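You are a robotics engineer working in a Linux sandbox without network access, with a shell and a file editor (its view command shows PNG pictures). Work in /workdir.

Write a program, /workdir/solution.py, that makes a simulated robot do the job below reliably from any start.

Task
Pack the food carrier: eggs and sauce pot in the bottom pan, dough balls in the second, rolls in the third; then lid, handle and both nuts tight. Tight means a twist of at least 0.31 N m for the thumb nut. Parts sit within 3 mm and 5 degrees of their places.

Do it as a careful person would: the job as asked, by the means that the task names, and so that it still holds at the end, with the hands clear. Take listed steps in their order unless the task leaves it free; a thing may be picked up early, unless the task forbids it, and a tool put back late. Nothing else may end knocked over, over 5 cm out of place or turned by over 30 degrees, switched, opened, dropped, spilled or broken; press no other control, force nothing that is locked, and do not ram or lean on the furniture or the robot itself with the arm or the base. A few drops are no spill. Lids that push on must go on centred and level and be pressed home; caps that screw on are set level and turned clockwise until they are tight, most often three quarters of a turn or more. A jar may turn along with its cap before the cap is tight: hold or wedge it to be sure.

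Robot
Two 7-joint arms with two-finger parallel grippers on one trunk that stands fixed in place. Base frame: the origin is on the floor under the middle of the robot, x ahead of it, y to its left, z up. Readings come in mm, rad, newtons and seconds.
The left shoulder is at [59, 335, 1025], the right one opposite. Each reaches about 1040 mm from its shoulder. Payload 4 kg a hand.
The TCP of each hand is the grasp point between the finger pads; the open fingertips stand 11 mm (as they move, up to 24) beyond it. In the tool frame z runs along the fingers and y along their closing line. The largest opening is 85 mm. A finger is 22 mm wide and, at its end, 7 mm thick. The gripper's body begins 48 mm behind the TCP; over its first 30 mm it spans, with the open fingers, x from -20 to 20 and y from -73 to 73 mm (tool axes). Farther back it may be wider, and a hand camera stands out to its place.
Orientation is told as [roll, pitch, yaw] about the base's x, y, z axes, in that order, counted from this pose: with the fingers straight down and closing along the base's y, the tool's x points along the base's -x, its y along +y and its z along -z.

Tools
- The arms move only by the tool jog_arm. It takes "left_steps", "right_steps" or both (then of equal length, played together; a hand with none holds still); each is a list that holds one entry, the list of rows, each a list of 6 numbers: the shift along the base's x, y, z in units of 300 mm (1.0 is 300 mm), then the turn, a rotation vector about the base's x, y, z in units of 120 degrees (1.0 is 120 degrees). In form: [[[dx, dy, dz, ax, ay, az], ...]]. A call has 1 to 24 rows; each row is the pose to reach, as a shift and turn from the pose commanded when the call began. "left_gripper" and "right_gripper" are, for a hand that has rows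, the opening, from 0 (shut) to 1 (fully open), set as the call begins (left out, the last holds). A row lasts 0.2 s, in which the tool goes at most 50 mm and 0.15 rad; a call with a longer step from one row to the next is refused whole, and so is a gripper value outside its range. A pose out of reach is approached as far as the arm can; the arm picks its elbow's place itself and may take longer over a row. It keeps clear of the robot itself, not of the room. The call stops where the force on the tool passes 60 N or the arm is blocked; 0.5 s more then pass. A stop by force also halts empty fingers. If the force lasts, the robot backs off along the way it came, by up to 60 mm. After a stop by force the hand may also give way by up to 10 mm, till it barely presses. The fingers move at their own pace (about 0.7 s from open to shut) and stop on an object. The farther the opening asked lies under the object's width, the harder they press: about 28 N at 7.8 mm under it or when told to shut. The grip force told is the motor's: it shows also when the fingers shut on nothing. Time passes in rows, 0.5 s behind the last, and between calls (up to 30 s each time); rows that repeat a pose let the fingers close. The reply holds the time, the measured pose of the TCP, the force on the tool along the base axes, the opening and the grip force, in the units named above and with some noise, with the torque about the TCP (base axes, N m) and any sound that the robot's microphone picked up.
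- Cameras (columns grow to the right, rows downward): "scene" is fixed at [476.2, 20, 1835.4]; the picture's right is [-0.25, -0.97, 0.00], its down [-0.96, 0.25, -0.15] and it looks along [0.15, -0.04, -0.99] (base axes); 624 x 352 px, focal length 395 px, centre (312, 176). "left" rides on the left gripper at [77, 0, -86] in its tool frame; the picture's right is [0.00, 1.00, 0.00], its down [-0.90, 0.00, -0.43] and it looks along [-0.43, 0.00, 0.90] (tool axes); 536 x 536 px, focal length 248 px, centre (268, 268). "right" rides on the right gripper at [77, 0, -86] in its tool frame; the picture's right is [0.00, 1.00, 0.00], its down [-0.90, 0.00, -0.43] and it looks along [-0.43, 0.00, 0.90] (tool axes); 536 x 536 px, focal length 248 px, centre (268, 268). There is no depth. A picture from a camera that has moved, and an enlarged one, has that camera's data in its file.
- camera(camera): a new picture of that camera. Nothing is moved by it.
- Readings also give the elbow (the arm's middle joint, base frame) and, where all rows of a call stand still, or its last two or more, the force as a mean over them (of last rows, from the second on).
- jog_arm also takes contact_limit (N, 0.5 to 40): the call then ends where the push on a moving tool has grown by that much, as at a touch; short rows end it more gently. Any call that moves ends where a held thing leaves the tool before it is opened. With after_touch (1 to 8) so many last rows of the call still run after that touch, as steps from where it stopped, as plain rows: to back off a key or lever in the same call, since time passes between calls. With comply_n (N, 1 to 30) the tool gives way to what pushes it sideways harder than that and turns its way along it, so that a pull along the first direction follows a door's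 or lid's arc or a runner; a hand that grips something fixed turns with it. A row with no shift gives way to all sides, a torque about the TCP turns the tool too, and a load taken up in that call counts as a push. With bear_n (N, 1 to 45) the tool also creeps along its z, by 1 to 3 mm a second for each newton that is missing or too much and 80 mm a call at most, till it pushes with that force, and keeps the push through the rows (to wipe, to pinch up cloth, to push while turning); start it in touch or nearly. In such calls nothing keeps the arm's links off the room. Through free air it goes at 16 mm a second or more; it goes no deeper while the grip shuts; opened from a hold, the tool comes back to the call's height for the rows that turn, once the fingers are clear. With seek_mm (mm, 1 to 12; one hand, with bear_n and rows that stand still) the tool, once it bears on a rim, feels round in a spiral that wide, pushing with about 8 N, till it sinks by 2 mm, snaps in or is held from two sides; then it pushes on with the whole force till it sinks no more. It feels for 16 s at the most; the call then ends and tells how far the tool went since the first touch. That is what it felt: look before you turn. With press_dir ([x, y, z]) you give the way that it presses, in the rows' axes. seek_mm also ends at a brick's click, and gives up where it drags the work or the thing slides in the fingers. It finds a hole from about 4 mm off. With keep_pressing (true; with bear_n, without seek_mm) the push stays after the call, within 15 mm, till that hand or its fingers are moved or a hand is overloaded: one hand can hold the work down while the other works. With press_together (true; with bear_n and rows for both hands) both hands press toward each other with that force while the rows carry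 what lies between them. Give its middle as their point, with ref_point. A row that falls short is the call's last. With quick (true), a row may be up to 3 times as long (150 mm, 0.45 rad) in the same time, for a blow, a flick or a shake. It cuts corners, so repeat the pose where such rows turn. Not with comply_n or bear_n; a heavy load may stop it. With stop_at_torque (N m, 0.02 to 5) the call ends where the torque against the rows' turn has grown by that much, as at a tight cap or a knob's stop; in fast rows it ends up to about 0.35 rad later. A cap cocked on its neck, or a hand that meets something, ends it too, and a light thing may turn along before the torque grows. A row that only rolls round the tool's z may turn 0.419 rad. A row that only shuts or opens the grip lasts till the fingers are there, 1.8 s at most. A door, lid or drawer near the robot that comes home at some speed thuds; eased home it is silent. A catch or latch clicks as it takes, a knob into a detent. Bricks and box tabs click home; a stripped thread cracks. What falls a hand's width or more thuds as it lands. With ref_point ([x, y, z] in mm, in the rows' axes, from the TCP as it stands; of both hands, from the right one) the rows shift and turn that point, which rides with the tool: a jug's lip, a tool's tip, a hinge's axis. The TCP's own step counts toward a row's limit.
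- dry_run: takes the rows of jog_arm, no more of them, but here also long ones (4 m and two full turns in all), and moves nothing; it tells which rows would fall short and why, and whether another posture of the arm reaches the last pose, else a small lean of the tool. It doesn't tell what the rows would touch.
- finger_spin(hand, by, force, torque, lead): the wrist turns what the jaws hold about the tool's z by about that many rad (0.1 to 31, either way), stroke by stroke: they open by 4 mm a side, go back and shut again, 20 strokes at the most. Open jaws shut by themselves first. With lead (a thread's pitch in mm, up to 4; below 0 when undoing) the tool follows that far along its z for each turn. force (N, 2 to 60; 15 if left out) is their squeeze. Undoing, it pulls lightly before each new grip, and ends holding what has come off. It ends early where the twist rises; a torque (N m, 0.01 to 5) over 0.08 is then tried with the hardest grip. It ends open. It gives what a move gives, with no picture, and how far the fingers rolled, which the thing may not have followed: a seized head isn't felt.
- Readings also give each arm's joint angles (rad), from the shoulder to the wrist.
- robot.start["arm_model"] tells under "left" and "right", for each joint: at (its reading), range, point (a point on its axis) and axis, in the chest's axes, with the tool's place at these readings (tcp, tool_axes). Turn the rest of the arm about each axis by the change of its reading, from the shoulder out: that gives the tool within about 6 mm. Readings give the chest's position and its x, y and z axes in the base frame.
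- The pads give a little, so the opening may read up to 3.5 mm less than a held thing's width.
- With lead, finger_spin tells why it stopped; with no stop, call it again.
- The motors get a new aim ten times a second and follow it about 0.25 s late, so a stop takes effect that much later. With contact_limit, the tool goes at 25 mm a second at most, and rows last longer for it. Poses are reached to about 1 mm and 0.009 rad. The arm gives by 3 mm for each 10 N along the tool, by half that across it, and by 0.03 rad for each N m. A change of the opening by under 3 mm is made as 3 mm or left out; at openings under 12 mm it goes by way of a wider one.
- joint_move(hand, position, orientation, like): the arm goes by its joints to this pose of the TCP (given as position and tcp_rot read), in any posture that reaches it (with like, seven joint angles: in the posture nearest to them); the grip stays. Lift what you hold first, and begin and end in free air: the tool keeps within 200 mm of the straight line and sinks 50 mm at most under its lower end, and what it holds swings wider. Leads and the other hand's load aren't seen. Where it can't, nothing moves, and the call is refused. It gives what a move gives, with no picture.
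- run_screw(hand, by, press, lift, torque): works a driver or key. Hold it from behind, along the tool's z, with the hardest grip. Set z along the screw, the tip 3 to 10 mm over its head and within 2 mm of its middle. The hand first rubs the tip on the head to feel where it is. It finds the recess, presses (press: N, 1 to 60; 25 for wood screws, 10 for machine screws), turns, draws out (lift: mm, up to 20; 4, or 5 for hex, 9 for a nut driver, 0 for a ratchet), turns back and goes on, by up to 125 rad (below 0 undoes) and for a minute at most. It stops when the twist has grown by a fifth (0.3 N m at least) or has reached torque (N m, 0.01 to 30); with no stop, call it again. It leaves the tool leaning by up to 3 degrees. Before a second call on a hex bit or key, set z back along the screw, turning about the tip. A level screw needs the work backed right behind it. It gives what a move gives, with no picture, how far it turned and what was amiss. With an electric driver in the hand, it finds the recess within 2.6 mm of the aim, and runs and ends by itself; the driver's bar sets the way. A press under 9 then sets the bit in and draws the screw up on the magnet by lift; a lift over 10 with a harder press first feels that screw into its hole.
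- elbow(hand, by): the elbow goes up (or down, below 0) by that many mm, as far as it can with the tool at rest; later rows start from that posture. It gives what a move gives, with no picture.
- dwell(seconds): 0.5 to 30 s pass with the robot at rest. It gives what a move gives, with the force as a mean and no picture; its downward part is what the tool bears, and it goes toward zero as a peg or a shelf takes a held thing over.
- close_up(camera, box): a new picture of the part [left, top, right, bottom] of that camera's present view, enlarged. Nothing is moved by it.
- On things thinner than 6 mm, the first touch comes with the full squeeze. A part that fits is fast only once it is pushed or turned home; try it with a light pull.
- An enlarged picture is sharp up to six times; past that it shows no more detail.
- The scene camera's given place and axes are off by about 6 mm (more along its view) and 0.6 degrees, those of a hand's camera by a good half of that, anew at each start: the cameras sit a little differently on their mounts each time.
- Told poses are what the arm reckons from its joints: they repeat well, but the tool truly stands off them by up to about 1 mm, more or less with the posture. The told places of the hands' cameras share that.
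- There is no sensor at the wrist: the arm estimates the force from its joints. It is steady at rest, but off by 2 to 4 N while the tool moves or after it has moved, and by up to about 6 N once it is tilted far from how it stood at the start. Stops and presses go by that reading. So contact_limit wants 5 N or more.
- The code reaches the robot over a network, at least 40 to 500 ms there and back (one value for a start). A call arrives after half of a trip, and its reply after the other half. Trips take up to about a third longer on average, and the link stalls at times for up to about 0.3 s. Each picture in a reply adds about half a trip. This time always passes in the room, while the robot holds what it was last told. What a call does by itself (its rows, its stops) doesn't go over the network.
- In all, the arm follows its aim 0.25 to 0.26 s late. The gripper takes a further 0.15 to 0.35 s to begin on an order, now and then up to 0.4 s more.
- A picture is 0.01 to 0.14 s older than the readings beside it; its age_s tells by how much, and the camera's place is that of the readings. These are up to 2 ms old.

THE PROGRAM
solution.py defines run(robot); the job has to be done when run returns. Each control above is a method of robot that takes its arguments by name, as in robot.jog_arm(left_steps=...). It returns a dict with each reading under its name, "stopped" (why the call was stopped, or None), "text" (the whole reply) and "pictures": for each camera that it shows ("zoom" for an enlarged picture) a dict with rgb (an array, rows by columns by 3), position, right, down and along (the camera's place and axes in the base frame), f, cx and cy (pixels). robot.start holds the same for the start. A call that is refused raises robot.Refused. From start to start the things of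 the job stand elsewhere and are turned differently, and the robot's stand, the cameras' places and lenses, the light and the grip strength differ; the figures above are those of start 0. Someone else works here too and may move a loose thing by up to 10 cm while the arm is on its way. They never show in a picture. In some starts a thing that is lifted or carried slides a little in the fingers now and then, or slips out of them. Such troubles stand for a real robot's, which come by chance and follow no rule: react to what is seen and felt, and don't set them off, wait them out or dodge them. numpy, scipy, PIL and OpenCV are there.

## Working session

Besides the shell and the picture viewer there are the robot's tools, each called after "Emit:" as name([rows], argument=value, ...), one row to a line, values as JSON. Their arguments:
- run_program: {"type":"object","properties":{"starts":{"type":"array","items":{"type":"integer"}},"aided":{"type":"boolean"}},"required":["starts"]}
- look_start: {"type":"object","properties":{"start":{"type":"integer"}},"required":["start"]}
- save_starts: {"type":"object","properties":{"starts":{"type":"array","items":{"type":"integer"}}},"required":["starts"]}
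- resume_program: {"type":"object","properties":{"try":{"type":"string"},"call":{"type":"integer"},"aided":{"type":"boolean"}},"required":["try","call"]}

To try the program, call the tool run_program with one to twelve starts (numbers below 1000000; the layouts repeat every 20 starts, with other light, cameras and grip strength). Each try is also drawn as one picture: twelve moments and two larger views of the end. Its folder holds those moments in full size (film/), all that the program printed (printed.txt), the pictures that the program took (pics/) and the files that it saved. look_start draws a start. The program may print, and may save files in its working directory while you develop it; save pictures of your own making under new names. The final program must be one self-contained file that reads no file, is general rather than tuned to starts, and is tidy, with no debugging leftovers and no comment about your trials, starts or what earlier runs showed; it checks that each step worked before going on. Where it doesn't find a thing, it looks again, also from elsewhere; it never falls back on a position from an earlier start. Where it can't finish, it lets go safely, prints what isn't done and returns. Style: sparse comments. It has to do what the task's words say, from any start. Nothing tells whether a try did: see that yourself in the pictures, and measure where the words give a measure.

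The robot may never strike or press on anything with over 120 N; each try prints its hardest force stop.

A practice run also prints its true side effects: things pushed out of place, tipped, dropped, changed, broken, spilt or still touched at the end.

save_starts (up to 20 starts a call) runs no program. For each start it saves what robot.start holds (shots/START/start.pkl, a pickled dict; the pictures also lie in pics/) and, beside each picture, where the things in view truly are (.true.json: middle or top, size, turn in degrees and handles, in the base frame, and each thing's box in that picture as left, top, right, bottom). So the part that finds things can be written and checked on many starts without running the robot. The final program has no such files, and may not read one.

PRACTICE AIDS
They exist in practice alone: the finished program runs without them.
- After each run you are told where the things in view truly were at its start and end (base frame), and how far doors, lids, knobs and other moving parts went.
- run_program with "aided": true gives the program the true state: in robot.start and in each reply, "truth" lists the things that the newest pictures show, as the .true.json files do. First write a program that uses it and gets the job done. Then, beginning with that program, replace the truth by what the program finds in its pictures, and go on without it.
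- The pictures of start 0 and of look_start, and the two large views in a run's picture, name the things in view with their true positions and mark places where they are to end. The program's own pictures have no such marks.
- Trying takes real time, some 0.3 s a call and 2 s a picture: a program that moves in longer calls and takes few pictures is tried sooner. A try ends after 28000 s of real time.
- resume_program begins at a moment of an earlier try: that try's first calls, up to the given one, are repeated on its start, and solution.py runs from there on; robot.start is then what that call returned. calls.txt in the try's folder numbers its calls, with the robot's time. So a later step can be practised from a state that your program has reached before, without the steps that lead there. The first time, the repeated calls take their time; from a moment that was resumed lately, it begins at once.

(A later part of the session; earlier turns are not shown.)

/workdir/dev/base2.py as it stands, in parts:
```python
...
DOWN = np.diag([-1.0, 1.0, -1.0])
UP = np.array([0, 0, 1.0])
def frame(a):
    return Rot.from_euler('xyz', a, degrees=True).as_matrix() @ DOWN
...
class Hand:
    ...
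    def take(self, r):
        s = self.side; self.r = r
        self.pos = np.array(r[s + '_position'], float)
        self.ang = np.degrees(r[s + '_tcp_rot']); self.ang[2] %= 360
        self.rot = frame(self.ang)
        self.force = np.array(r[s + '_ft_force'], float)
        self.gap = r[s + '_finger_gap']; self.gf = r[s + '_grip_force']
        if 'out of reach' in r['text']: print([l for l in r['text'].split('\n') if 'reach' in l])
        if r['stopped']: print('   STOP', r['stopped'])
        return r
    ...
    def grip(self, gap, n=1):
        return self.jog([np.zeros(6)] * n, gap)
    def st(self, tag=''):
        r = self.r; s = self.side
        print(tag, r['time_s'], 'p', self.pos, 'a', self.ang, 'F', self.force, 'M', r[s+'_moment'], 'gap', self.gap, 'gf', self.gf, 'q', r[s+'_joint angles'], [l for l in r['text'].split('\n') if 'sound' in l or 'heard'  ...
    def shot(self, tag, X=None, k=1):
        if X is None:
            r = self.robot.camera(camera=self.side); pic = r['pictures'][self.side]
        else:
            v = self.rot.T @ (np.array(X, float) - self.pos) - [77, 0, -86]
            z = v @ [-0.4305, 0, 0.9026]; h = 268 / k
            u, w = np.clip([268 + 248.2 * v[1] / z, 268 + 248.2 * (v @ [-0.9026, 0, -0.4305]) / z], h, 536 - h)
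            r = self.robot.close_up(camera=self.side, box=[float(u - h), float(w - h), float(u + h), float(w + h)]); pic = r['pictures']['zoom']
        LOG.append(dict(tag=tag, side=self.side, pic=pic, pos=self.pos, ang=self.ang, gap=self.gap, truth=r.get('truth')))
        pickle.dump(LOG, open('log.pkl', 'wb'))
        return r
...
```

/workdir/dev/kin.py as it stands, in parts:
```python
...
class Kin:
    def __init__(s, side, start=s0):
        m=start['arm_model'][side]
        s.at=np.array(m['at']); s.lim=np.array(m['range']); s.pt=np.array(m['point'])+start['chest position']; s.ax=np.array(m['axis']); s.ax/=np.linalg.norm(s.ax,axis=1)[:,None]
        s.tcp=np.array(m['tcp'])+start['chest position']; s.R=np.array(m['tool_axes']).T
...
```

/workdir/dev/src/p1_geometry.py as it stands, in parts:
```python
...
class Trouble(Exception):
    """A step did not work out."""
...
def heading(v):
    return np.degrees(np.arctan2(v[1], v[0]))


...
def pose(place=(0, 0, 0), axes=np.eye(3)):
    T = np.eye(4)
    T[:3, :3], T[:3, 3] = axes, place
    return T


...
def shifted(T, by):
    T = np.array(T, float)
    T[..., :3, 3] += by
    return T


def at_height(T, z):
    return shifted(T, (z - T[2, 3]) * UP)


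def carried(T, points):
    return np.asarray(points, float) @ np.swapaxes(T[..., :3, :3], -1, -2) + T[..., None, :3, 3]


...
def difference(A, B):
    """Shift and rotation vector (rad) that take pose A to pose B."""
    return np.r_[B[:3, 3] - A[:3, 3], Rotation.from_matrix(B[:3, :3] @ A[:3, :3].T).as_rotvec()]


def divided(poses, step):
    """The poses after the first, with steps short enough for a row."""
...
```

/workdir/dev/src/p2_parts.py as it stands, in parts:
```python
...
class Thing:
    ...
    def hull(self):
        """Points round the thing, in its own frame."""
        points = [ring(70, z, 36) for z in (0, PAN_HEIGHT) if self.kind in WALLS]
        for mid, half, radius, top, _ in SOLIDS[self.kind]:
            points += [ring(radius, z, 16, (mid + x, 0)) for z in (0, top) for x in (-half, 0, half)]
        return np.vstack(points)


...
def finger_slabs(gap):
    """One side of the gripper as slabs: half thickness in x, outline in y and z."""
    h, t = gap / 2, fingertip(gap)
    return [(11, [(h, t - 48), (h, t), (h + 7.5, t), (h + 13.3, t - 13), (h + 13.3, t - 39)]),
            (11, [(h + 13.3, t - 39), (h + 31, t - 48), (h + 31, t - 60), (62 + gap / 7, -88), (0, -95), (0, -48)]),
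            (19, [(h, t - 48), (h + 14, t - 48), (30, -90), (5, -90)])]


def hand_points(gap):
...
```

```bash
cd /workdir/dev/src; cat > p3_camera.py <<'EOF'
# ---------------------------------------------------------------- the hand cameras

CAMERA = pose((76.8, 0, -85.85), rot('y', -25.5) @ rot('z', 90))
FOCAL, MIDDLE = 248.2, 268.0

# Edges of one half of the open gripper in the tool frame, dark on the right as the camera sees them.
OUTLINE = np.array([
    [10.61, -49.13, 9.27, 10.18, -42.75, 9.74], [9.57, -42.67, 11.7, -7.93, -42.49, 11.09],
    [-10.22, -42.59, 8.79, -10.47, -42.61, -24.17], [17.14, -31.02, -46.59, 17.34, -21.15, -58.11],
    [10.64, -14.98, -47.84, 10.58, -8.22, -47.82], [10.52, -6.38, -48.19, 10.54, -1.56, -49.5],
    [7.58, -55.82, -22.22, 7.53, -55.76, -10.39], [7.61, -66.14, -32.56, 7.61, -60.98, -30.67]])


def sample(image, uv):
    flat = (np.nan_to_num(uv).reshape(-1, uv.shape[-2], 2) - 0.5).astype(np.float32)
    values = cv2.remap(image, flat[..., 0], flat[..., 1], cv2.INTER_LINEAR, borderMode=cv2.BORDER_REPLICATE)
    return values.reshape(uv.shape[:-1] + image.shape[2:])


def blur(image, sigma):
    return cv2.GaussianBlur(image, (0, 0), sigma)


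def across(a, b):
    """Unit normals of the picture's lines from a to b."""
    d = b - a
    return np.stack([d[..., 1], -d[..., 0]], -1) / np.maximum(norm(d, axis=-1), 1e-9)[..., None]


def peak(profiles, offsets):
    i = np.clip(profiles.argmax(1), 1, len(offsets) - 2)
    a, b, c = (profiles[np.arange(len(i)), i + k] for k in (-1, 0, 1))
    fine = np.clip(0.5 * (a - c) / np.minimum(a - 2 * b + c, -1e-9), -1, 1)
    return offsets[i] + fine * (offsets[1] - offsets[0]), b


def camera_mount(picture):
    """Where the camera truly sits on the hand, from its picture of the open gripper."""
    half = np.vstack([np.linspace(e[:3], e[3:], 6) for e in OUTLINE])
    along = np.repeat(OUTLINE[:, 3:] - OUTLINE[:, :3], 6, 0) * 0.01
    points = np.vstack([half, half * [1, -1, 1]])
    ahead = points + np.vstack([along, along * [-1, 1, -1]])
    grey = blur(picture['rgb'].astype(np.float32).mean(2), 0.6)

    def mount(m):
        return pose(CAMERA[:3, 3] + m[:3] + [0.2, 0, -0.15], CAMERA[:3, :3] @ Rotation.from_rotvec(m[3:6]).as_matrix())

    def pixels(points, m):
        local = carried(inv(mount(m)), points)
        return [picture['cx'], picture['cy']] + picture['f'] * local[..., :2] / local[..., 2:]

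    m = np.zeros(7)
    normals = across(pixels(points, m), pixels(ahead, m))
    shifts = np.stack(np.meshgrid(*[np.arange(-13, 13.1, 1)] * 3), -1).reshape(-1, 3)
    uv, soft = pixels(points - shifts[:, None], m), blur(np.log(grey + 20), 1.5)
    contrast = sample(soft, uv + 2.5 * normals) - sample(soft, uv - 2.5 * normals)
    m[:3] = shifts[np.clip(contrast, -0.5, 0.8).mean(1).argmax()]
    for reach in (4, 3, 2, 1.5, 1.5):
        uv = pixels(points, m)
        normals = across(uv, pixels(ahead, m))
        offsets = np.arange(-reach, reach + 0.01, 0.25)
        scan = uv[:, None] + normals[:, None] * offsets[:, None]
        side = across(0 * normals, normals)[:, None]
        slope = np.mean([sample(grey, scan + k * side + normals[:, None] / 2)
                         - sample(grey, scan + k * side - normals[:, None] / 2) for k in (-1, 0, 1)], 0)
        offset, strength = peak(slope, offsets)
        edges = uv + normals * offset[:, None]

        def misfit(m):
            r = (((pixels(points, m) - edges) * normals).sum(1) + m[6]) * (strength > 10) / 0.3
            return np.r_[np.sign(r) * np.sqrt(0.6 * np.log1p(r * r / 0.6)), m / [3, 3, 3, 0.005, 0.005, 0.005, 0.3]]

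        m = least_squares(misfit, m, x_scale=[1, 1, 1, 0.01, 0.01, 0.01, 1], max_nfev=15).x
    return mount(m)


class View:
    """A picture, the camera's pose for it, and which of its pixels the gripper leaves free."""

    def __init__(self, picture, tool, mount, gap):
        self.rgb = picture['rgb'].astype(np.float32)
        self.pose = tool @ mount
        self.f, self.middle = picture['f'], np.array([picture['cx'], picture['cy']])
        self.zoom = self.f / FOCAL
        free = np.ones(self.rgb.shape[:2], np.uint8)
        for half, outline in finger_slabs(gap):
            for side in (-1, 1):
                corners = [(x, side * y, z) for x in (-half, half) for y, z in outline]
                cv2.fillConvexPoly(free, cv2.convexHull(self.pixels(carried(tool, corners)).astype(np.int32)), 0)
        size = int(5 * self.zoom) | 1
        self.free = cv2.erode(free, np.ones((size, size)), borderType=cv2.BORDER_CONSTANT,
                              borderValue=0).astype(np.float32)

    @property
    def place(self):
        return self.pose[:3, 3]

    def pixels(self, points):
        local = (np.asarray(points, float) - self.place) @ self.pose[:3, :3]
        return self.middle + self.f * local[..., :2] / np.maximum(local[..., 2:], 1)

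    def sees(self, points):
        return sample(self.free, self.pixels(points)) > 0.99

    def on_level(self, uv, z):
        uv = (np.asarray(uv, float) - self.middle) / self.f
        rays = np.concatenate([uv, np.ones_like(uv[..., :1])], -1) @ self.pose[:3, :3].T
        return self.place + rays * (z - self.place[2]) / rays[..., 2:]


EOF
cat > p5_hand.py <<'EOF'
# ---------------------------------------------------------------- the hands

WRIST = 309.5
SPAN = 724.0
ARM_POSTURE = [-0.2, 0.8, -0.6, 1.3, 0.5, 1.2, -0.4]


class Hand:
    def __init__(self, robot, side):
        self.robot, self.side = robot, side
        start = robot.start
        self.shoulder = np.add(start['chest position'], start['arm_model'][side]['point'][1])
        self.mount = camera_mount(start['pictures'][side])
        self.load, self.grip, self.asked = None, None, 85.0
        self.slips = []
        self.read(start)
        self.tool_pose(start['pictures'][side])

    def read(self, reply):
        get = lambda name: reply[f'{self.side}_{name}']
        self.pose = pose(get('position'), Rotation.from_euler('xyz', get('tcp_rot')).as_matrix() @ DOWN)
        self.gap, self.squeeze = get('finger_gap'), get('grip_force')
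        self.force = np.array(get('ft_force'), float)
        return reply['stopped']

    @property
    def place(self):
        return self.pose[:3, 3]

    def tool_pose(self, picture):
        """The tool's pose at a picture, less the steady offset of the camera's told place."""
        T = pose(picture['position'], np.array([picture[k] for k in ('right', 'down', 'along')]).T) @ inv(CAMERA)
        self.slips.append(T[:3, 3] - self.place)
        return shifted(T, -np.median(self.slips, 0))

    def look(self, at=None, zoom=1):
        if at is None:
            picture = self.robot.camera(camera=self.side)['pictures'][self.side]
        else:
            local = carried(inv(self.pose @ self.mount), [at])[0]
            half = MIDDLE / zoom
            u, v = np.clip(MIDDLE + FOCAL * local[:2] / local[2], half, 2 * MIDDLE - half)
            box = [float(x) for x in (u - half, v - half, u + half, v + half)]
            picture = self.robot.close_up(camera=self.side, box=box)['pictures']['zoom']
        return View(picture, self.tool_pose(picture), self.mount, self.gap)

    def spare_reach(self, T):
        return SPAN - norm(T[..., :3, 3] - WRIST * T[..., :3, 2] - self.shoulder, axis=-1)

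    def bearing(self, place):
        """The heading from a place to this arm's shoulder."""
        return heading(self.shoulder - place) % 360

    def points(self, gap=None):
        """Points on the hand and what it holds, in the tool frame."""
        points = hand_points(self.gap if gap is None else gap)
        return np.vstack([points, carried(inv(self.grip), self.load.hull())]) if self.load else points

    def jog(self, rows, gap=None, **options):
        scale = np.repeat([300, np.radians(120)], 3)
        options[f'{self.side}_steps'] = [(np.array(rows) / scale).tolist()]
        if gap is not None:
            self.asked = gap
            options[f'{self.side}_gripper'] = float(np.clip(gap / 85, 0, 1))
        return self.read(self.robot.jog_arm(**options))

    def set_gap(self, gap):
        self.jog([np.zeros(6)], gap)

    def holds(self):
        if self.asked > 20:
            return self.gap > self.asked + 0.7 or self.squeeze > 1.2
        return self.gap > 2

    def follow(self, path, gap=None, step=45.0, rest=0, **options):
        """Moves through the poses. Returns False where a touch ended the move."""
        for _ in range(12):
            todo = divided([self.pose] + list(path), step)
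            rows = [difference(self.pose, T) for T in (todo + todo[-1:] * rest)[:24]]
            stop = self.jog(rows, gap, **options)
            gap = None
            if self.load and not self.holds():
                raise Trouble(f'the {self.load.kind} slipped out')
            if stop and 'held thing' not in stop:
                return False
            if not stop and len(todo) <= 24:
                return True
            nearest = np.argmin([norm(difference(self.pose, T) * [1, 1, 1, 100, 100, 100]) for T in todo])
            path = todo[min(nearest + 1, len(todo) - 1):]
        return False

    def move(self, *path, **options):
        if not self.follow(path, **options):
            raise Trouble(f'the {self.side} hand met something')

    def settle(self, T, within=0.3):
        for _ in range(4):
            self.move(T, rest=1)
            d = difference(self.pose, T)
            if norm(d[:3]) < within and norm(d[3:]) < within / 80:
                break

    def lower(self, z, limit=6.0, step=5.0):
        """Goes straight down to z. Returns False where it touched something first."""
        target = at_height(self.pose, z)
        return self.follow([target], step=step, contact_limit=limit)

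    def rise(self, by, step=20.0):
        self.move(shifted(self.pose, by * UP), step=step)


EOF
cd /workdir; cat > dev/t_cam.py <<'EOF'
for f in ('p1_geometry','p2_parts','p3_camera'): exec(open(f'/workdir/dev/src/{f}.py').read())
import pickle,time
np.set_printoptions(suppress=True,linewidth=200,precision=3)
s,c=np.sin(np.radians(25.5)),np.cos(np.radians(25.5))
print(CAMERA[:3,:3]-np.array([[0,1,0],[-c,0,-s],[-s,0,c]]).T)
M=pickle.load(open('tmp/grip.pkl','rb'))[1]; E=[]; t=time.time()
for k in list(M)[::3]:
    sd='left' if k.endswith('left') else 'right'; st=pickle.load(open(k[:-len(sd)]+'/start.pkl','rb'))
    T=camera_mount(st['pictures'][sd]); m=M[k]
    T0=pose(np.array([77,0,-86])+m[:3],CAMERA[:3,:3]@Rotation.from_rotvec(m[3:6]).as_matrix())
    d=difference(T0,T); d[3:]=np.degrees(d[3:]); E.append(d)
E=np.array(E); print(E.mean(0),E.std(0),np.abs(E).max(0),(time.time()-t)/len(E))
EOF
python3 dev/t_cam.py
```

```text
[[ 0.  0.  0.]
 [ 0.  0.  0.]
 [ 0.  0. -0.]]
[ 0.001 -0.002  0.001  0.001 -0.007 -0.002] [0.075 0.034 0.06  0.015 0.063 0.014] [0.183 0.09  0.127 0.04  0.14  0.042] 0.8166519403457642
```

```bash
cd /workdir; ls; ls dev dev/src runs; cat dev/src/p1_geometry.py dev/src/p2_parts.py
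```

```text
dev
pics
runs
shots
solution.py
start0
tmp
dev:
ba.py
base.py
base2.py
gripmodel.py
kin.py
mont.py
off.py
src
t_cam.py
t_plan.py

dev/src:
p1_geometry.py
p2_parts.py
p3_camera.py
p5_hand.py

runs:
002_start12
003_start0
004_start0
005_start0
006_start0
006_start5
010_start0
011_start0
012_start0
013_start0
014_start0
015_start0
016_start0
017_start0
017_start7
"""Packs a three-tier food carrier with two arms. Lengths in mm, angles in degrees."""
import cv2
import numpy as np
from scipy.optimize import least_squares
from scipy.spatial.transform import Rotation

# ---------------------------------------------------------------- geometry

UP = np.array([0.0, 0.0, 1.0])
DOWN = np.diag([-1.0, 1.0, -1.0])
norm = np.linalg.norm
inv = np.linalg.inv


class Trouble(Exception):
    """A step did not work out."""


def rot(axis, angle):
    return Rotation.from_euler(axis, angle, degrees=True).as_matrix()


def way(angle):
    a = np.radians(angle)
    return np.stack([np.cos(a), np.sin(a), 0 * a], -1)


def heading(v):
    return np.degrees(np.arctan2(v[1], v[0]))


def wrap(angle, period=360):
    return (angle + period / 2) % period - period / 2


def pose(place=(0, 0, 0), axes=np.eye(3)):
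    T = np.eye(4)
    T[:3, :3], T[:3, 3] = axes, place
    return T


def upright(place, yaw):
    return pose(place, rot('z', yaw))


def aim(yaw, pitch, roll=0):
    """Tool axes of a hand that leans by pitch toward yaw."""
    return rot('z', yaw) @ rot('x', roll) @ rot('y', pitch) @ DOWN


def shifted(T, by):
    T = np.array(T, float)
    T[..., :3, 3] += by
    return T


def at_height(T, z):
    return shifted(T, (z - T[2, 3]) * UP)


def carried(T, points):
    return np.asarray(points, float) @ np.swapaxes(T[..., :3, :3], -1, -2) + T[..., None, :3, 3]


def between(A, B, share):
    turn = Rotation.from_matrix(B[:3, :3] @ A[:3, :3].T).as_rotvec()
    return pose(A[:3, 3] + share * (B[:3, 3] - A[:3, 3]),
                Rotation.from_rotvec(share * turn).as_matrix() @ A[:3, :3])


def difference(A, B):
    """Shift and rotation vector (rad) that take pose A to pose B."""
    return np.r_[B[:3, 3] - A[:3, 3], Rotation.from_matrix(B[:3, :3] @ A[:3, :3].T).as_rotvec()]


def divided(poses, step):
    """The poses after the first, with steps short enough for a row."""
    out = []
    for A, B in zip(poses, poses[1:]):
        d = difference(A, B)
        count = int(max(1, np.ceil(norm(d[:3]) / step), np.ceil(norm(d[3:]) / 0.14)))
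        out += [between(A, B, (i + 1) / count) for i in range(count)]
    return out


def ring(radius, z, count=48, centre=(0, 0)):
    return way(np.arange(count) * 360 / count) * radius + [centre[0], centre[1], z]


def line(a, b, step):
    a, b = np.asarray(a, float), np.asarray(b, float)
    return np.linspace(a, b, int(norm(b - a) / step) + 2)


# ---------------------------------------------------------------- the parts
# A part's frame has its origin under its middle and x along its ears, bar or length.

ROD = 83.0
ROD_TIP = 221.5
FLOOR = 8.0
BOTTOM_RIM = 65.0
PAN_HEIGHT = 58.0
NEST = 4.5
EAR_TOP = 40.0
LID_LIP = 6.0
LID_TOP = 8.5
BAR_TOP = 26.0
NUT_HEIGHT = 16.0
PITCH = 1.25

# Half length, half width and height.
FOOD = {'egg': (27.5, 21, 42), 'pot': (21, 21, 39), 'ball': (22, 22, 40), 'roll': (35.5, 27, 40)}

# Rounded prisms: middle along x, half length of the spine, radius, top, rounding of the top.
SOLIDS = {
    'egg': [(0, 6.5, 21, 42, 20)],
    'pot': [(0, 0, 21, 39, 0)],
    'ball': [(0, 0, 22, 40, 19)],
    'roll': [(0, 8.5, 27, 40, 15)],
    'nut': [(0, 0, 15, 16, 0)],
    'lid': [(0, 0, 71, 9, 0), (0, 0, 12, 28, 0)],
    'handle': [(0, 85, 17, 26, 0), (0, 42, 7, 70, 0)],
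    'pan': [(-ROD, 0, 13.5, 40, 0), (ROD, 0, 13.5, 40, 0)],
    'carrier': [(0, 26, 72, 6, 0), (-ROD, 0, 4, ROD_TIP, 0), (ROD, 0, 4, ROD_TIP, 0)],
}
WALLS = {'pan': PAN_HEIGHT, 'carrier': BOTTOM_RIM}


class Thing:
    def __init__(self, kind, T):
        self.kind, self.pose = kind, T
        self.packed = False

    @property
    def place(self):
        return self.pose[:3, 3]

    @property
    def yaw(self):
        return heading(self.pose[:3, 0])

    @property
    def height(self):
        return max([s[3] for s in SOLIDS[self.kind]] + [WALLS.get(self.kind, 0)])

    def distance(self, points):
        """Signed distance of points from the thing and from all that lies under it."""
        local = (points - self.place) @ rot('z', self.yaw)
        x, y, z = local[..., 0], local[..., 1], local[..., 2]
        parts = [(np.hypot(np.maximum(abs(x - mid) - half, 0), y) - radius, z - top, rounding)
                 for mid, half, radius, top, rounding in SOLIDS[self.kind]]
        if self.kind in WALLS:
            parts.append((abs(np.hypot(x, y) - 69.5) - 1.5, z - WALLS[self.kind], 0))
        return np.min([np.hypot(np.maximum(a + r, 0), np.maximum(b + r, 0))
                       + np.minimum(np.maximum(a, b) + r, 0) - r for a, b, r in parts], 0)

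    def hull(self):
        """Points round the thing, in its own frame."""
        points = [ring(70, z, 36) for z in (0, PAN_HEIGHT) if self.kind in WALLS]
        for mid, half, radius, top, _ in SOLIDS[self.kind]:
            points += [ring(radius, z, 16, (mid + x, 0)) for z in (0, top) for x in (-half, 0, half)]
        return np.vstack(points)


def clearance(points, things):
    """Least distance from the things, for each set of points."""
    least = np.full(points.shape[:-2], 60.0)
    low, high = points.reshape(-1, 3).min(0), points.reshape(-1, 3).max(0)
    for thing in things:
        if norm((thing.place - np.clip(thing.place, low, high))[:2]) < 160:
            least = np.minimum(least, thing.distance(points).min(-1))
    return least


# ---------------------------------------------------------------- the gripper

def fingertip(gap):
    """How far the fingertips stand beyond the TCP."""
    return np.sqrt(57.5 ** 2 - (gap / 2 - 5.7) ** 2) - 32.8


def finger_slabs(gap):
    """One side of the gripper as slabs: half thickness in x, outline in y and z."""
    h, t = gap / 2, fingertip(gap)
    return [(11, [(h, t - 48), (h, t), (h + 7.5, t), (h + 13.3, t - 13), (h + 13.3, t - 39)]),
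            (11, [(h + 13.3, t - 39), (h + 31, t - 48), (h + 31, t - 60), (62 + gap / 7, -88), (0, -95), (0, -48)]),
            (19, [(h, t - 48), (h + 14, t - 48), (30, -90), (5, -90)])]


def hand_points(gap):
    points = np.vstack([line((x, *a), (x, *b), step)
                        for (half, outline), step in zip(finger_slabs(gap), (7, 7, 20)) for x in (-half, half)
                        for a, b in zip(outline[:4], outline[1:5])])
    points = np.unique(points.round(3), axis=0)
    body = [ring(48, z, 18) for z in (-110, -150, -190, -230)]
    camera = [(x, y, z) for x in (60, 94) for y in (-17, 0, 17) for z in (-76, -100)]
    bar = [(77, y, z) for y in range(-48, 49, 16) for z in (-148, -178)]
    return np.vstack([points, points * [1, -1, 1], *body, camera, bar])
```

```bash
cd /workdir; cat dev/src/p3_camera.py dev/src/p5_hand.py dev/t_plan.py
```

```text
# ---------------------------------------------------------------- the hand cameras

CAMERA = pose((76.8, 0, -85.85), rot('y', -25.5) @ rot('z', 90))
FOCAL, MIDDLE = 248.2, 268.0

# Edges of one half of the open gripper in the tool frame, dark on the right as the camera sees them.
OUTLINE = np.array([
    [10.61, -49.13, 9.27, 10.18, -42.75, 9.74], [9.57, -42.67, 11.7, -7.93, -42.49, 11.09],
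    [-10.22, -42.59, 8.79, -10.47, -42.61, -24.17], [17.14, -31.02, -46.59, 17.34, -21.15, -58.11],
    [10.64, -14.98, -47.84, 10.58, -8.22, -47.82], [10.52, -6.38, -48.19, 10.54, -1.56, -49.5],
    [7.58, -55.82, -22.22, 7.53, -55.76, -10.39], [7.61, -66.14, -32.56, 7.61, -60.98, -30.67]])


def sample(image, uv):
    flat = (np.nan_to_num(uv).reshape(-1, uv.shape[-2], 2) - 0.5).astype(np.float32)
    values = cv2.remap(image, flat[..., 0], flat[..., 1], cv2.INTER_LINEAR, borderMode=cv2.BORDER_REPLICATE)
    return values.reshape(uv.shape[:-1] + image.shape[2:])


def blur(image, sigma):
    return cv2.GaussianBlur(image, (0, 0), sigma)


def across(a, b):
    """Unit normals of the picture's lines from a to b."""
    d = b - a
    return np.stack([d[..., 1], -d[..., 0]], -1) / np.maximum(norm(d, axis=-1), 1e-9)[..., None]


def peak(profiles, offsets):
    i = np.clip(profiles.argmax(1), 1, len(offsets) - 2)
    a, b, c = (profiles[np.arange(len(i)), i + k] for k in (-1, 0, 1))
    fine = np.clip(0.5 * (a - c) / np.minimum(a - 2 * b + c, -1e-9), -1, 1)
    return offsets[i] + fine * (offsets[1] - offsets[0]), b


def camera_mount(picture):
    """Where the camera truly sits on the hand, from its picture of the open gripper."""
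    half = np.vstack([np.linspace(e[:3], e[3:], 6) for e in OUTLINE])
    along = np.repeat(OUTLINE[:, 3:] - OUTLINE[:, :3], 6, 0) * 0.01
    points = np.vstack([half, half * [1, -1, 1]])
    ahead = points + np.vstack([along, along * [-1, 1, -1]])
    grey = blur(picture['rgb'].astype(np.float32).mean(2), 0.6)

    def mount(m):
        return pose(CAMERA[:3, 3] + m[:3] + [0.2, 0, -0.15], CAMERA[:3, :3] @ Rotation.from_rotvec(m[3:6]).as_matrix())

    def pixels(points, m):
        local = carried(inv(mount(m)), points)
        return [picture['cx'], picture['cy']] + picture['f'] * local[..., :2] / local[..., 2:]

    m = np.zeros(7)
    normals = across(pixels(points, m), pixels(ahead, m))
    shifts = np.stack(np.meshgrid(*[np.arange(-13, 13.1, 1)] * 3), -1).reshape(-1, 3)
    uv, soft = pixels(points - shifts[:, None], m), blur(np.log(grey + 20), 1.5)
    contrast = sample(soft, uv + 2.5 * normals) - sample(soft, uv - 2.5 * normals)
    m[:3] = shifts[np.clip(contrast, -0.5, 0.8).mean(1).argmax()]
    for reach in (4, 3, 2, 1.5, 1.5):
        uv = pixels(points, m)
        normals = across(uv, pixels(ahead, m))
        offsets = np.arange(-reach, reach + 0.01, 0.25)
        scan = uv[:, None] + normals[:, None] * offsets[:, None]
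        side = across(0 * normals, normals)[:, None]
        slope = np.mean([sample(grey, scan + k * side + normals[:, None] / 2)
                         - sample(grey, scan + k * side - normals[:, None] / 2) for k in (-1, 0, 1)], 0)
        offset, strength = peak(slope, offsets)
        edges = uv + normals * offset[:, None]

        def misfit(m):
            r = (((pixels(points, m) - edges) * normals).sum(1) + m[6]) * (strength > 10) / 0.3
            return np.r_[np.sign(r) * np.sqrt(0.6 * np.log1p(r * r / 0.6)), m / [3, 3, 3, 0.005, 0.005, 0.005, 0.3]]

        m = least_squares(misfit, m, x_scale=[1, 1, 1, 0.01, 0.01, 0.01, 1], max_nfev=15).x
    return mount(m)


class View:
    """A picture, the camera's pose for it, and which of its pixels the gripper leaves free."""

    def __init__(self, picture, tool, mount, gap):
        self.rgb = picture['rgb'].astype(np.float32)
        self.pose = tool @ mount
        self.f, self.middle = picture['f'], np.array([picture['cx'], picture['cy']])
        self.zoom = self.f / FOCAL
        free = np.ones(self.rgb.shape[:2], np.uint8)
        for half, outline in finger_slabs(gap):
            for side in (-1, 1):
                corners = [(x, side * y, z) for x in (-half, half) for y, z in outline]
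                cv2.fillConvexPoly(free, cv2.convexHull(self.pixels(carried(tool, corners)).astype(np.int32)), 0)
        size = int(5 * self.zoom) | 1
        self.free = cv2.erode(free, np.ones((size, size)), borderType=cv2.BORDER_CONSTANT,
                              borderValue=0).astype(np.float32)

    @property
    def place(self):
        return self.pose[:3, 3]

    def pixels(self, points):
        local = (np.asarray(points, float) - self.place) @ self.pose[:3, :3]
        return self.middle + self.f * local[..., :2] / np.maximum(local[..., 2:], 1)

    def sees(self, points):
        return sample(self.free, self.pixels(points)) > 0.99

    def on_level(self, uv, z):
        uv = (np.asarray(uv, float) - self.middle) / self.f
        rays = np.concatenate([uv, np.ones_like(uv[..., :1])], -1) @ self.pose[:3, :3].T
        return self.place + rays * (z - self.place[2]) / rays[..., 2:]


# ---------------------------------------------------------------- the hands

WRIST = 309.5
SPAN = 724.0
ARM_POSTURE = [-0.2, 0.8, -0.6, 1.3, 0.5, 1.2, -0.4]


class Hand:
    def __init__(self, robot, side):
        self.robot, self.side = robot, side
        start = robot.start
        self.shoulder = np.add(start['chest position'], start['arm_model'][side]['point'][1])
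        self.mount = camera_mount(start['pictures'][side])
        self.load, self.grip, self.asked = None, None, 85.0
        self.slips = []
        self.read(start)
        self.tool_pose(start['pictures'][side])

    def read(self, reply):
        get = lambda name: reply[f'{self.side}_{name}']
        self.pose = pose(get('position'), Rotation.from_euler('xyz', get('tcp_rot')).as_matrix() @ DOWN)
        self.gap, self.squeeze = get('finger_gap'), get('grip_force')
        self.force = np.array(get('ft_force'), float)
        return reply['stopped']

    @property
    def place(self):
        return self.pose[:3, 3]

    def tool_pose(self, picture):
        """The tool's pose at a picture, less the steady offset of the camera's told place."""
        T = pose(picture['position'], np.array([picture[k] for k in ('right', 'down', 'along')]).T) @ inv(CAMERA)
        self.slips.append(T[:3, 3] - self.place)
        return shifted(T, -np.median(self.slips, 0))

    def look(self, at=None, zoom=1):
        if at is None:
            picture = self.robot.camera(camera=self.side)['pictures'][self.side]
        else:
            local = carried(inv(self.pose @ self.mount), [at])[0]
            half = MIDDLE / zoom
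            u, v = np.clip(MIDDLE + FOCAL * local[:2] / local[2], half, 2 * MIDDLE - half)
            box = [float(x) for x in (u - half, v - half, u + half, v + half)]
            picture = self.robot.close_up(camera=self.side, box=box)['pictures']['zoom']
        return View(picture, self.tool_pose(picture), self.mount, self.gap)

    def spare_reach(self, T):
        return SPAN - norm(T[..., :3, 3] - WRIST * T[..., :3, 2] - self.shoulder, axis=-1)

    def bearing(self, place):
        """The heading from a place to this arm's shoulder."""
        return heading(self.shoulder - place) % 360

    def points(self, gap=None):
        """Points on the hand and what it holds, in the tool frame."""
        points = hand_points(self.gap if gap is None else gap)
        return np.vstack([points, carried(inv(self.grip), self.load.hull())]) if self.load else points

    def jog(self, rows, gap=None, **options):
        scale = np.repeat([300, np.radians(120)], 3)
        options[f'{self.side}_steps'] = [(np.array(rows) / scale).tolist()]
        if gap is not None:
            self.asked = gap
            options[f'{self.side}_gripper'] = float(np.clip(gap / 85, 0, 1))
        return self.read(self.robot.jog_arm(**options))

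    def set_gap(self, gap):
        self.jog([np.zeros(6)], gap)

    def holds(self):
        if self.asked > 20:
            return self.gap > self.asked + 0.7 or self.squeeze > 1.2
        return self.gap > 2

    def follow(self, path, gap=None, step=45.0, rest=0, **options):
        """Moves through the poses. Returns False where a touch ended the move."""
        for _ in range(12):
            todo = divided([self.pose] + list(path), step)
            rows = [difference(self.pose, T) for T in (todo + todo[-1:] * rest)[:24]]
            stop = self.jog(rows, gap, **options)
            gap = None
            if self.load and not self.holds():
                raise Trouble(f'the {self.load.kind} slipped out')
            if stop and 'held thing' not in stop:
                return False
            if not stop and len(todo) <= 24:
                return True
            nearest = np.argmin([norm(difference(self.pose, T) * [1, 1, 1, 100, 100, 100]) for T in todo])
            path = todo[min(nearest + 1, len(todo) - 1):]
        return False

    def move(self, *path, **options):
        if not self.follow(path, **options):
            raise Trouble(f'the {self.side} hand met something')

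    def settle(self, T, within=0.3):
        for _ in range(4):
            self.move(T, rest=1)
            d = difference(self.pose, T)
            if norm(d[:3]) < within and norm(d[3:]) < within / 80:
                break

    def lower(self, z, limit=6.0, step=5.0):
        """Goes straight down to z. Returns False where it touched something first."""
        target = at_height(self.pose, z)
        return self.follow([target], step=step, contact_limit=limit)

    def rise(self, by, step=20.0):
        self.move(shifted(self.pose, by * UP), step=step)


exec(open('/workdir/dev/src/p1_geometry.py').read()); exec(open('/workdir/dev/src/p2_parts.py').read())
import time
np.set_printoptions(suppress=True,linewidth=200,precision=1)
SH=np.array([59,-335,1025.])
print(len(hand_points(48)))
def reach(T): return 724-norm(T[...,:3,3]-309.5*T[...,:3,2]-SH,axis=-1)
G={'egg':(90,42,47,21,6,3,4),'pot':(90,42,47,29,7,3,1),'ball':(90,40,46,19,6,3,8),'roll':(0,62,72,17,6,1,10)}
def plan(kind,things,floor,rim,want,cap=4):
    across,w,gap,hz,dc,xc,drop=G[kind]
    g=np.arange(-45,47,3.); P=np.stack(np.meshgrid(g,g),-1).reshape(-1,2); P=P[norm(P,axis=1)<47]
    best=(-99,); hp=hand_points(gap); hp=hp[hp[:,2]>-180]
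    a,b,_=FOOD[kind]
    for yaw in range(157,258,10):
        for th in (18,22,26,30):
            R=aim(yaw,th); grip=pose((hz+drop)*UP-R@[-xc,0,fingertip(w)-dc],R)
            T=shifted(np.tile(grip,(len(P),1,1)),np.c_[P+[789,40],np.full(len(P),floor)])
            ok=reach(shifted(T,(rim-floor+8-drop)*UP))>0
            if ok.sum()<5: continue
            oy=yaw+90-across
            body=carried(upright([0,0,20],oy),np.vstack([ring(1,0,24),[[0,0,0]]])*[a,b,0])[None]+np.c_[P+[789,40],np.full(len(P),floor)][:,None]
            cb=np.minimum(clearance(body,things),68-norm(body[...,:2]-[789,40],axis=-1).max(1))
            ok&=cb>-1
            if not ok.any(): continue
            pts=carried(T[ok],hp); ch=clearance(pts,things)
            low=pts[...,2]<rim; ch=np.minimum(ch,np.where(low,68-norm(pts[...,:2]-[789,40],axis=-1),99).min(1))
            sc=np.minimum(np.minimum(ch,cb[ok]+1),cap)+.1*P[ok]@way(want)[:2]-.01*th
            i=sc.argmax()
            if sc[i]>best[0]: best=(sc[i],ch[i],cb[ok][i],P[ok][i],yaw,th,oy)
    return best
for tier,seq in enumerate((('pot','egg','egg'),('ball',)*3,('roll','roll'))):
    things=[Thing('carrier',upright([789,40,728],90))]+[Thing('pan',upright([789,40,728+60.5+53.5*k],90)) for k in range(tier)]
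    floor=736 if tier==0 else 728+60.5+53.5*(tier-1)+2; rim=793+53.5*tier
    for k,kind in enumerate(seq):
        t=time.time(); b=plan(kind,things,floor,rim,[207,100,300][k],cap=3 if k<len(seq)-1 else 20); print(kind,np.array(b[:3]),b[3:],round(time.time()-t,1))
        p=b[3] if kind!='roll' else 38*way(b[4])[:2]
        things.append(Thing(kind,upright([*(p+[789,40]),floor],b[6])))
```

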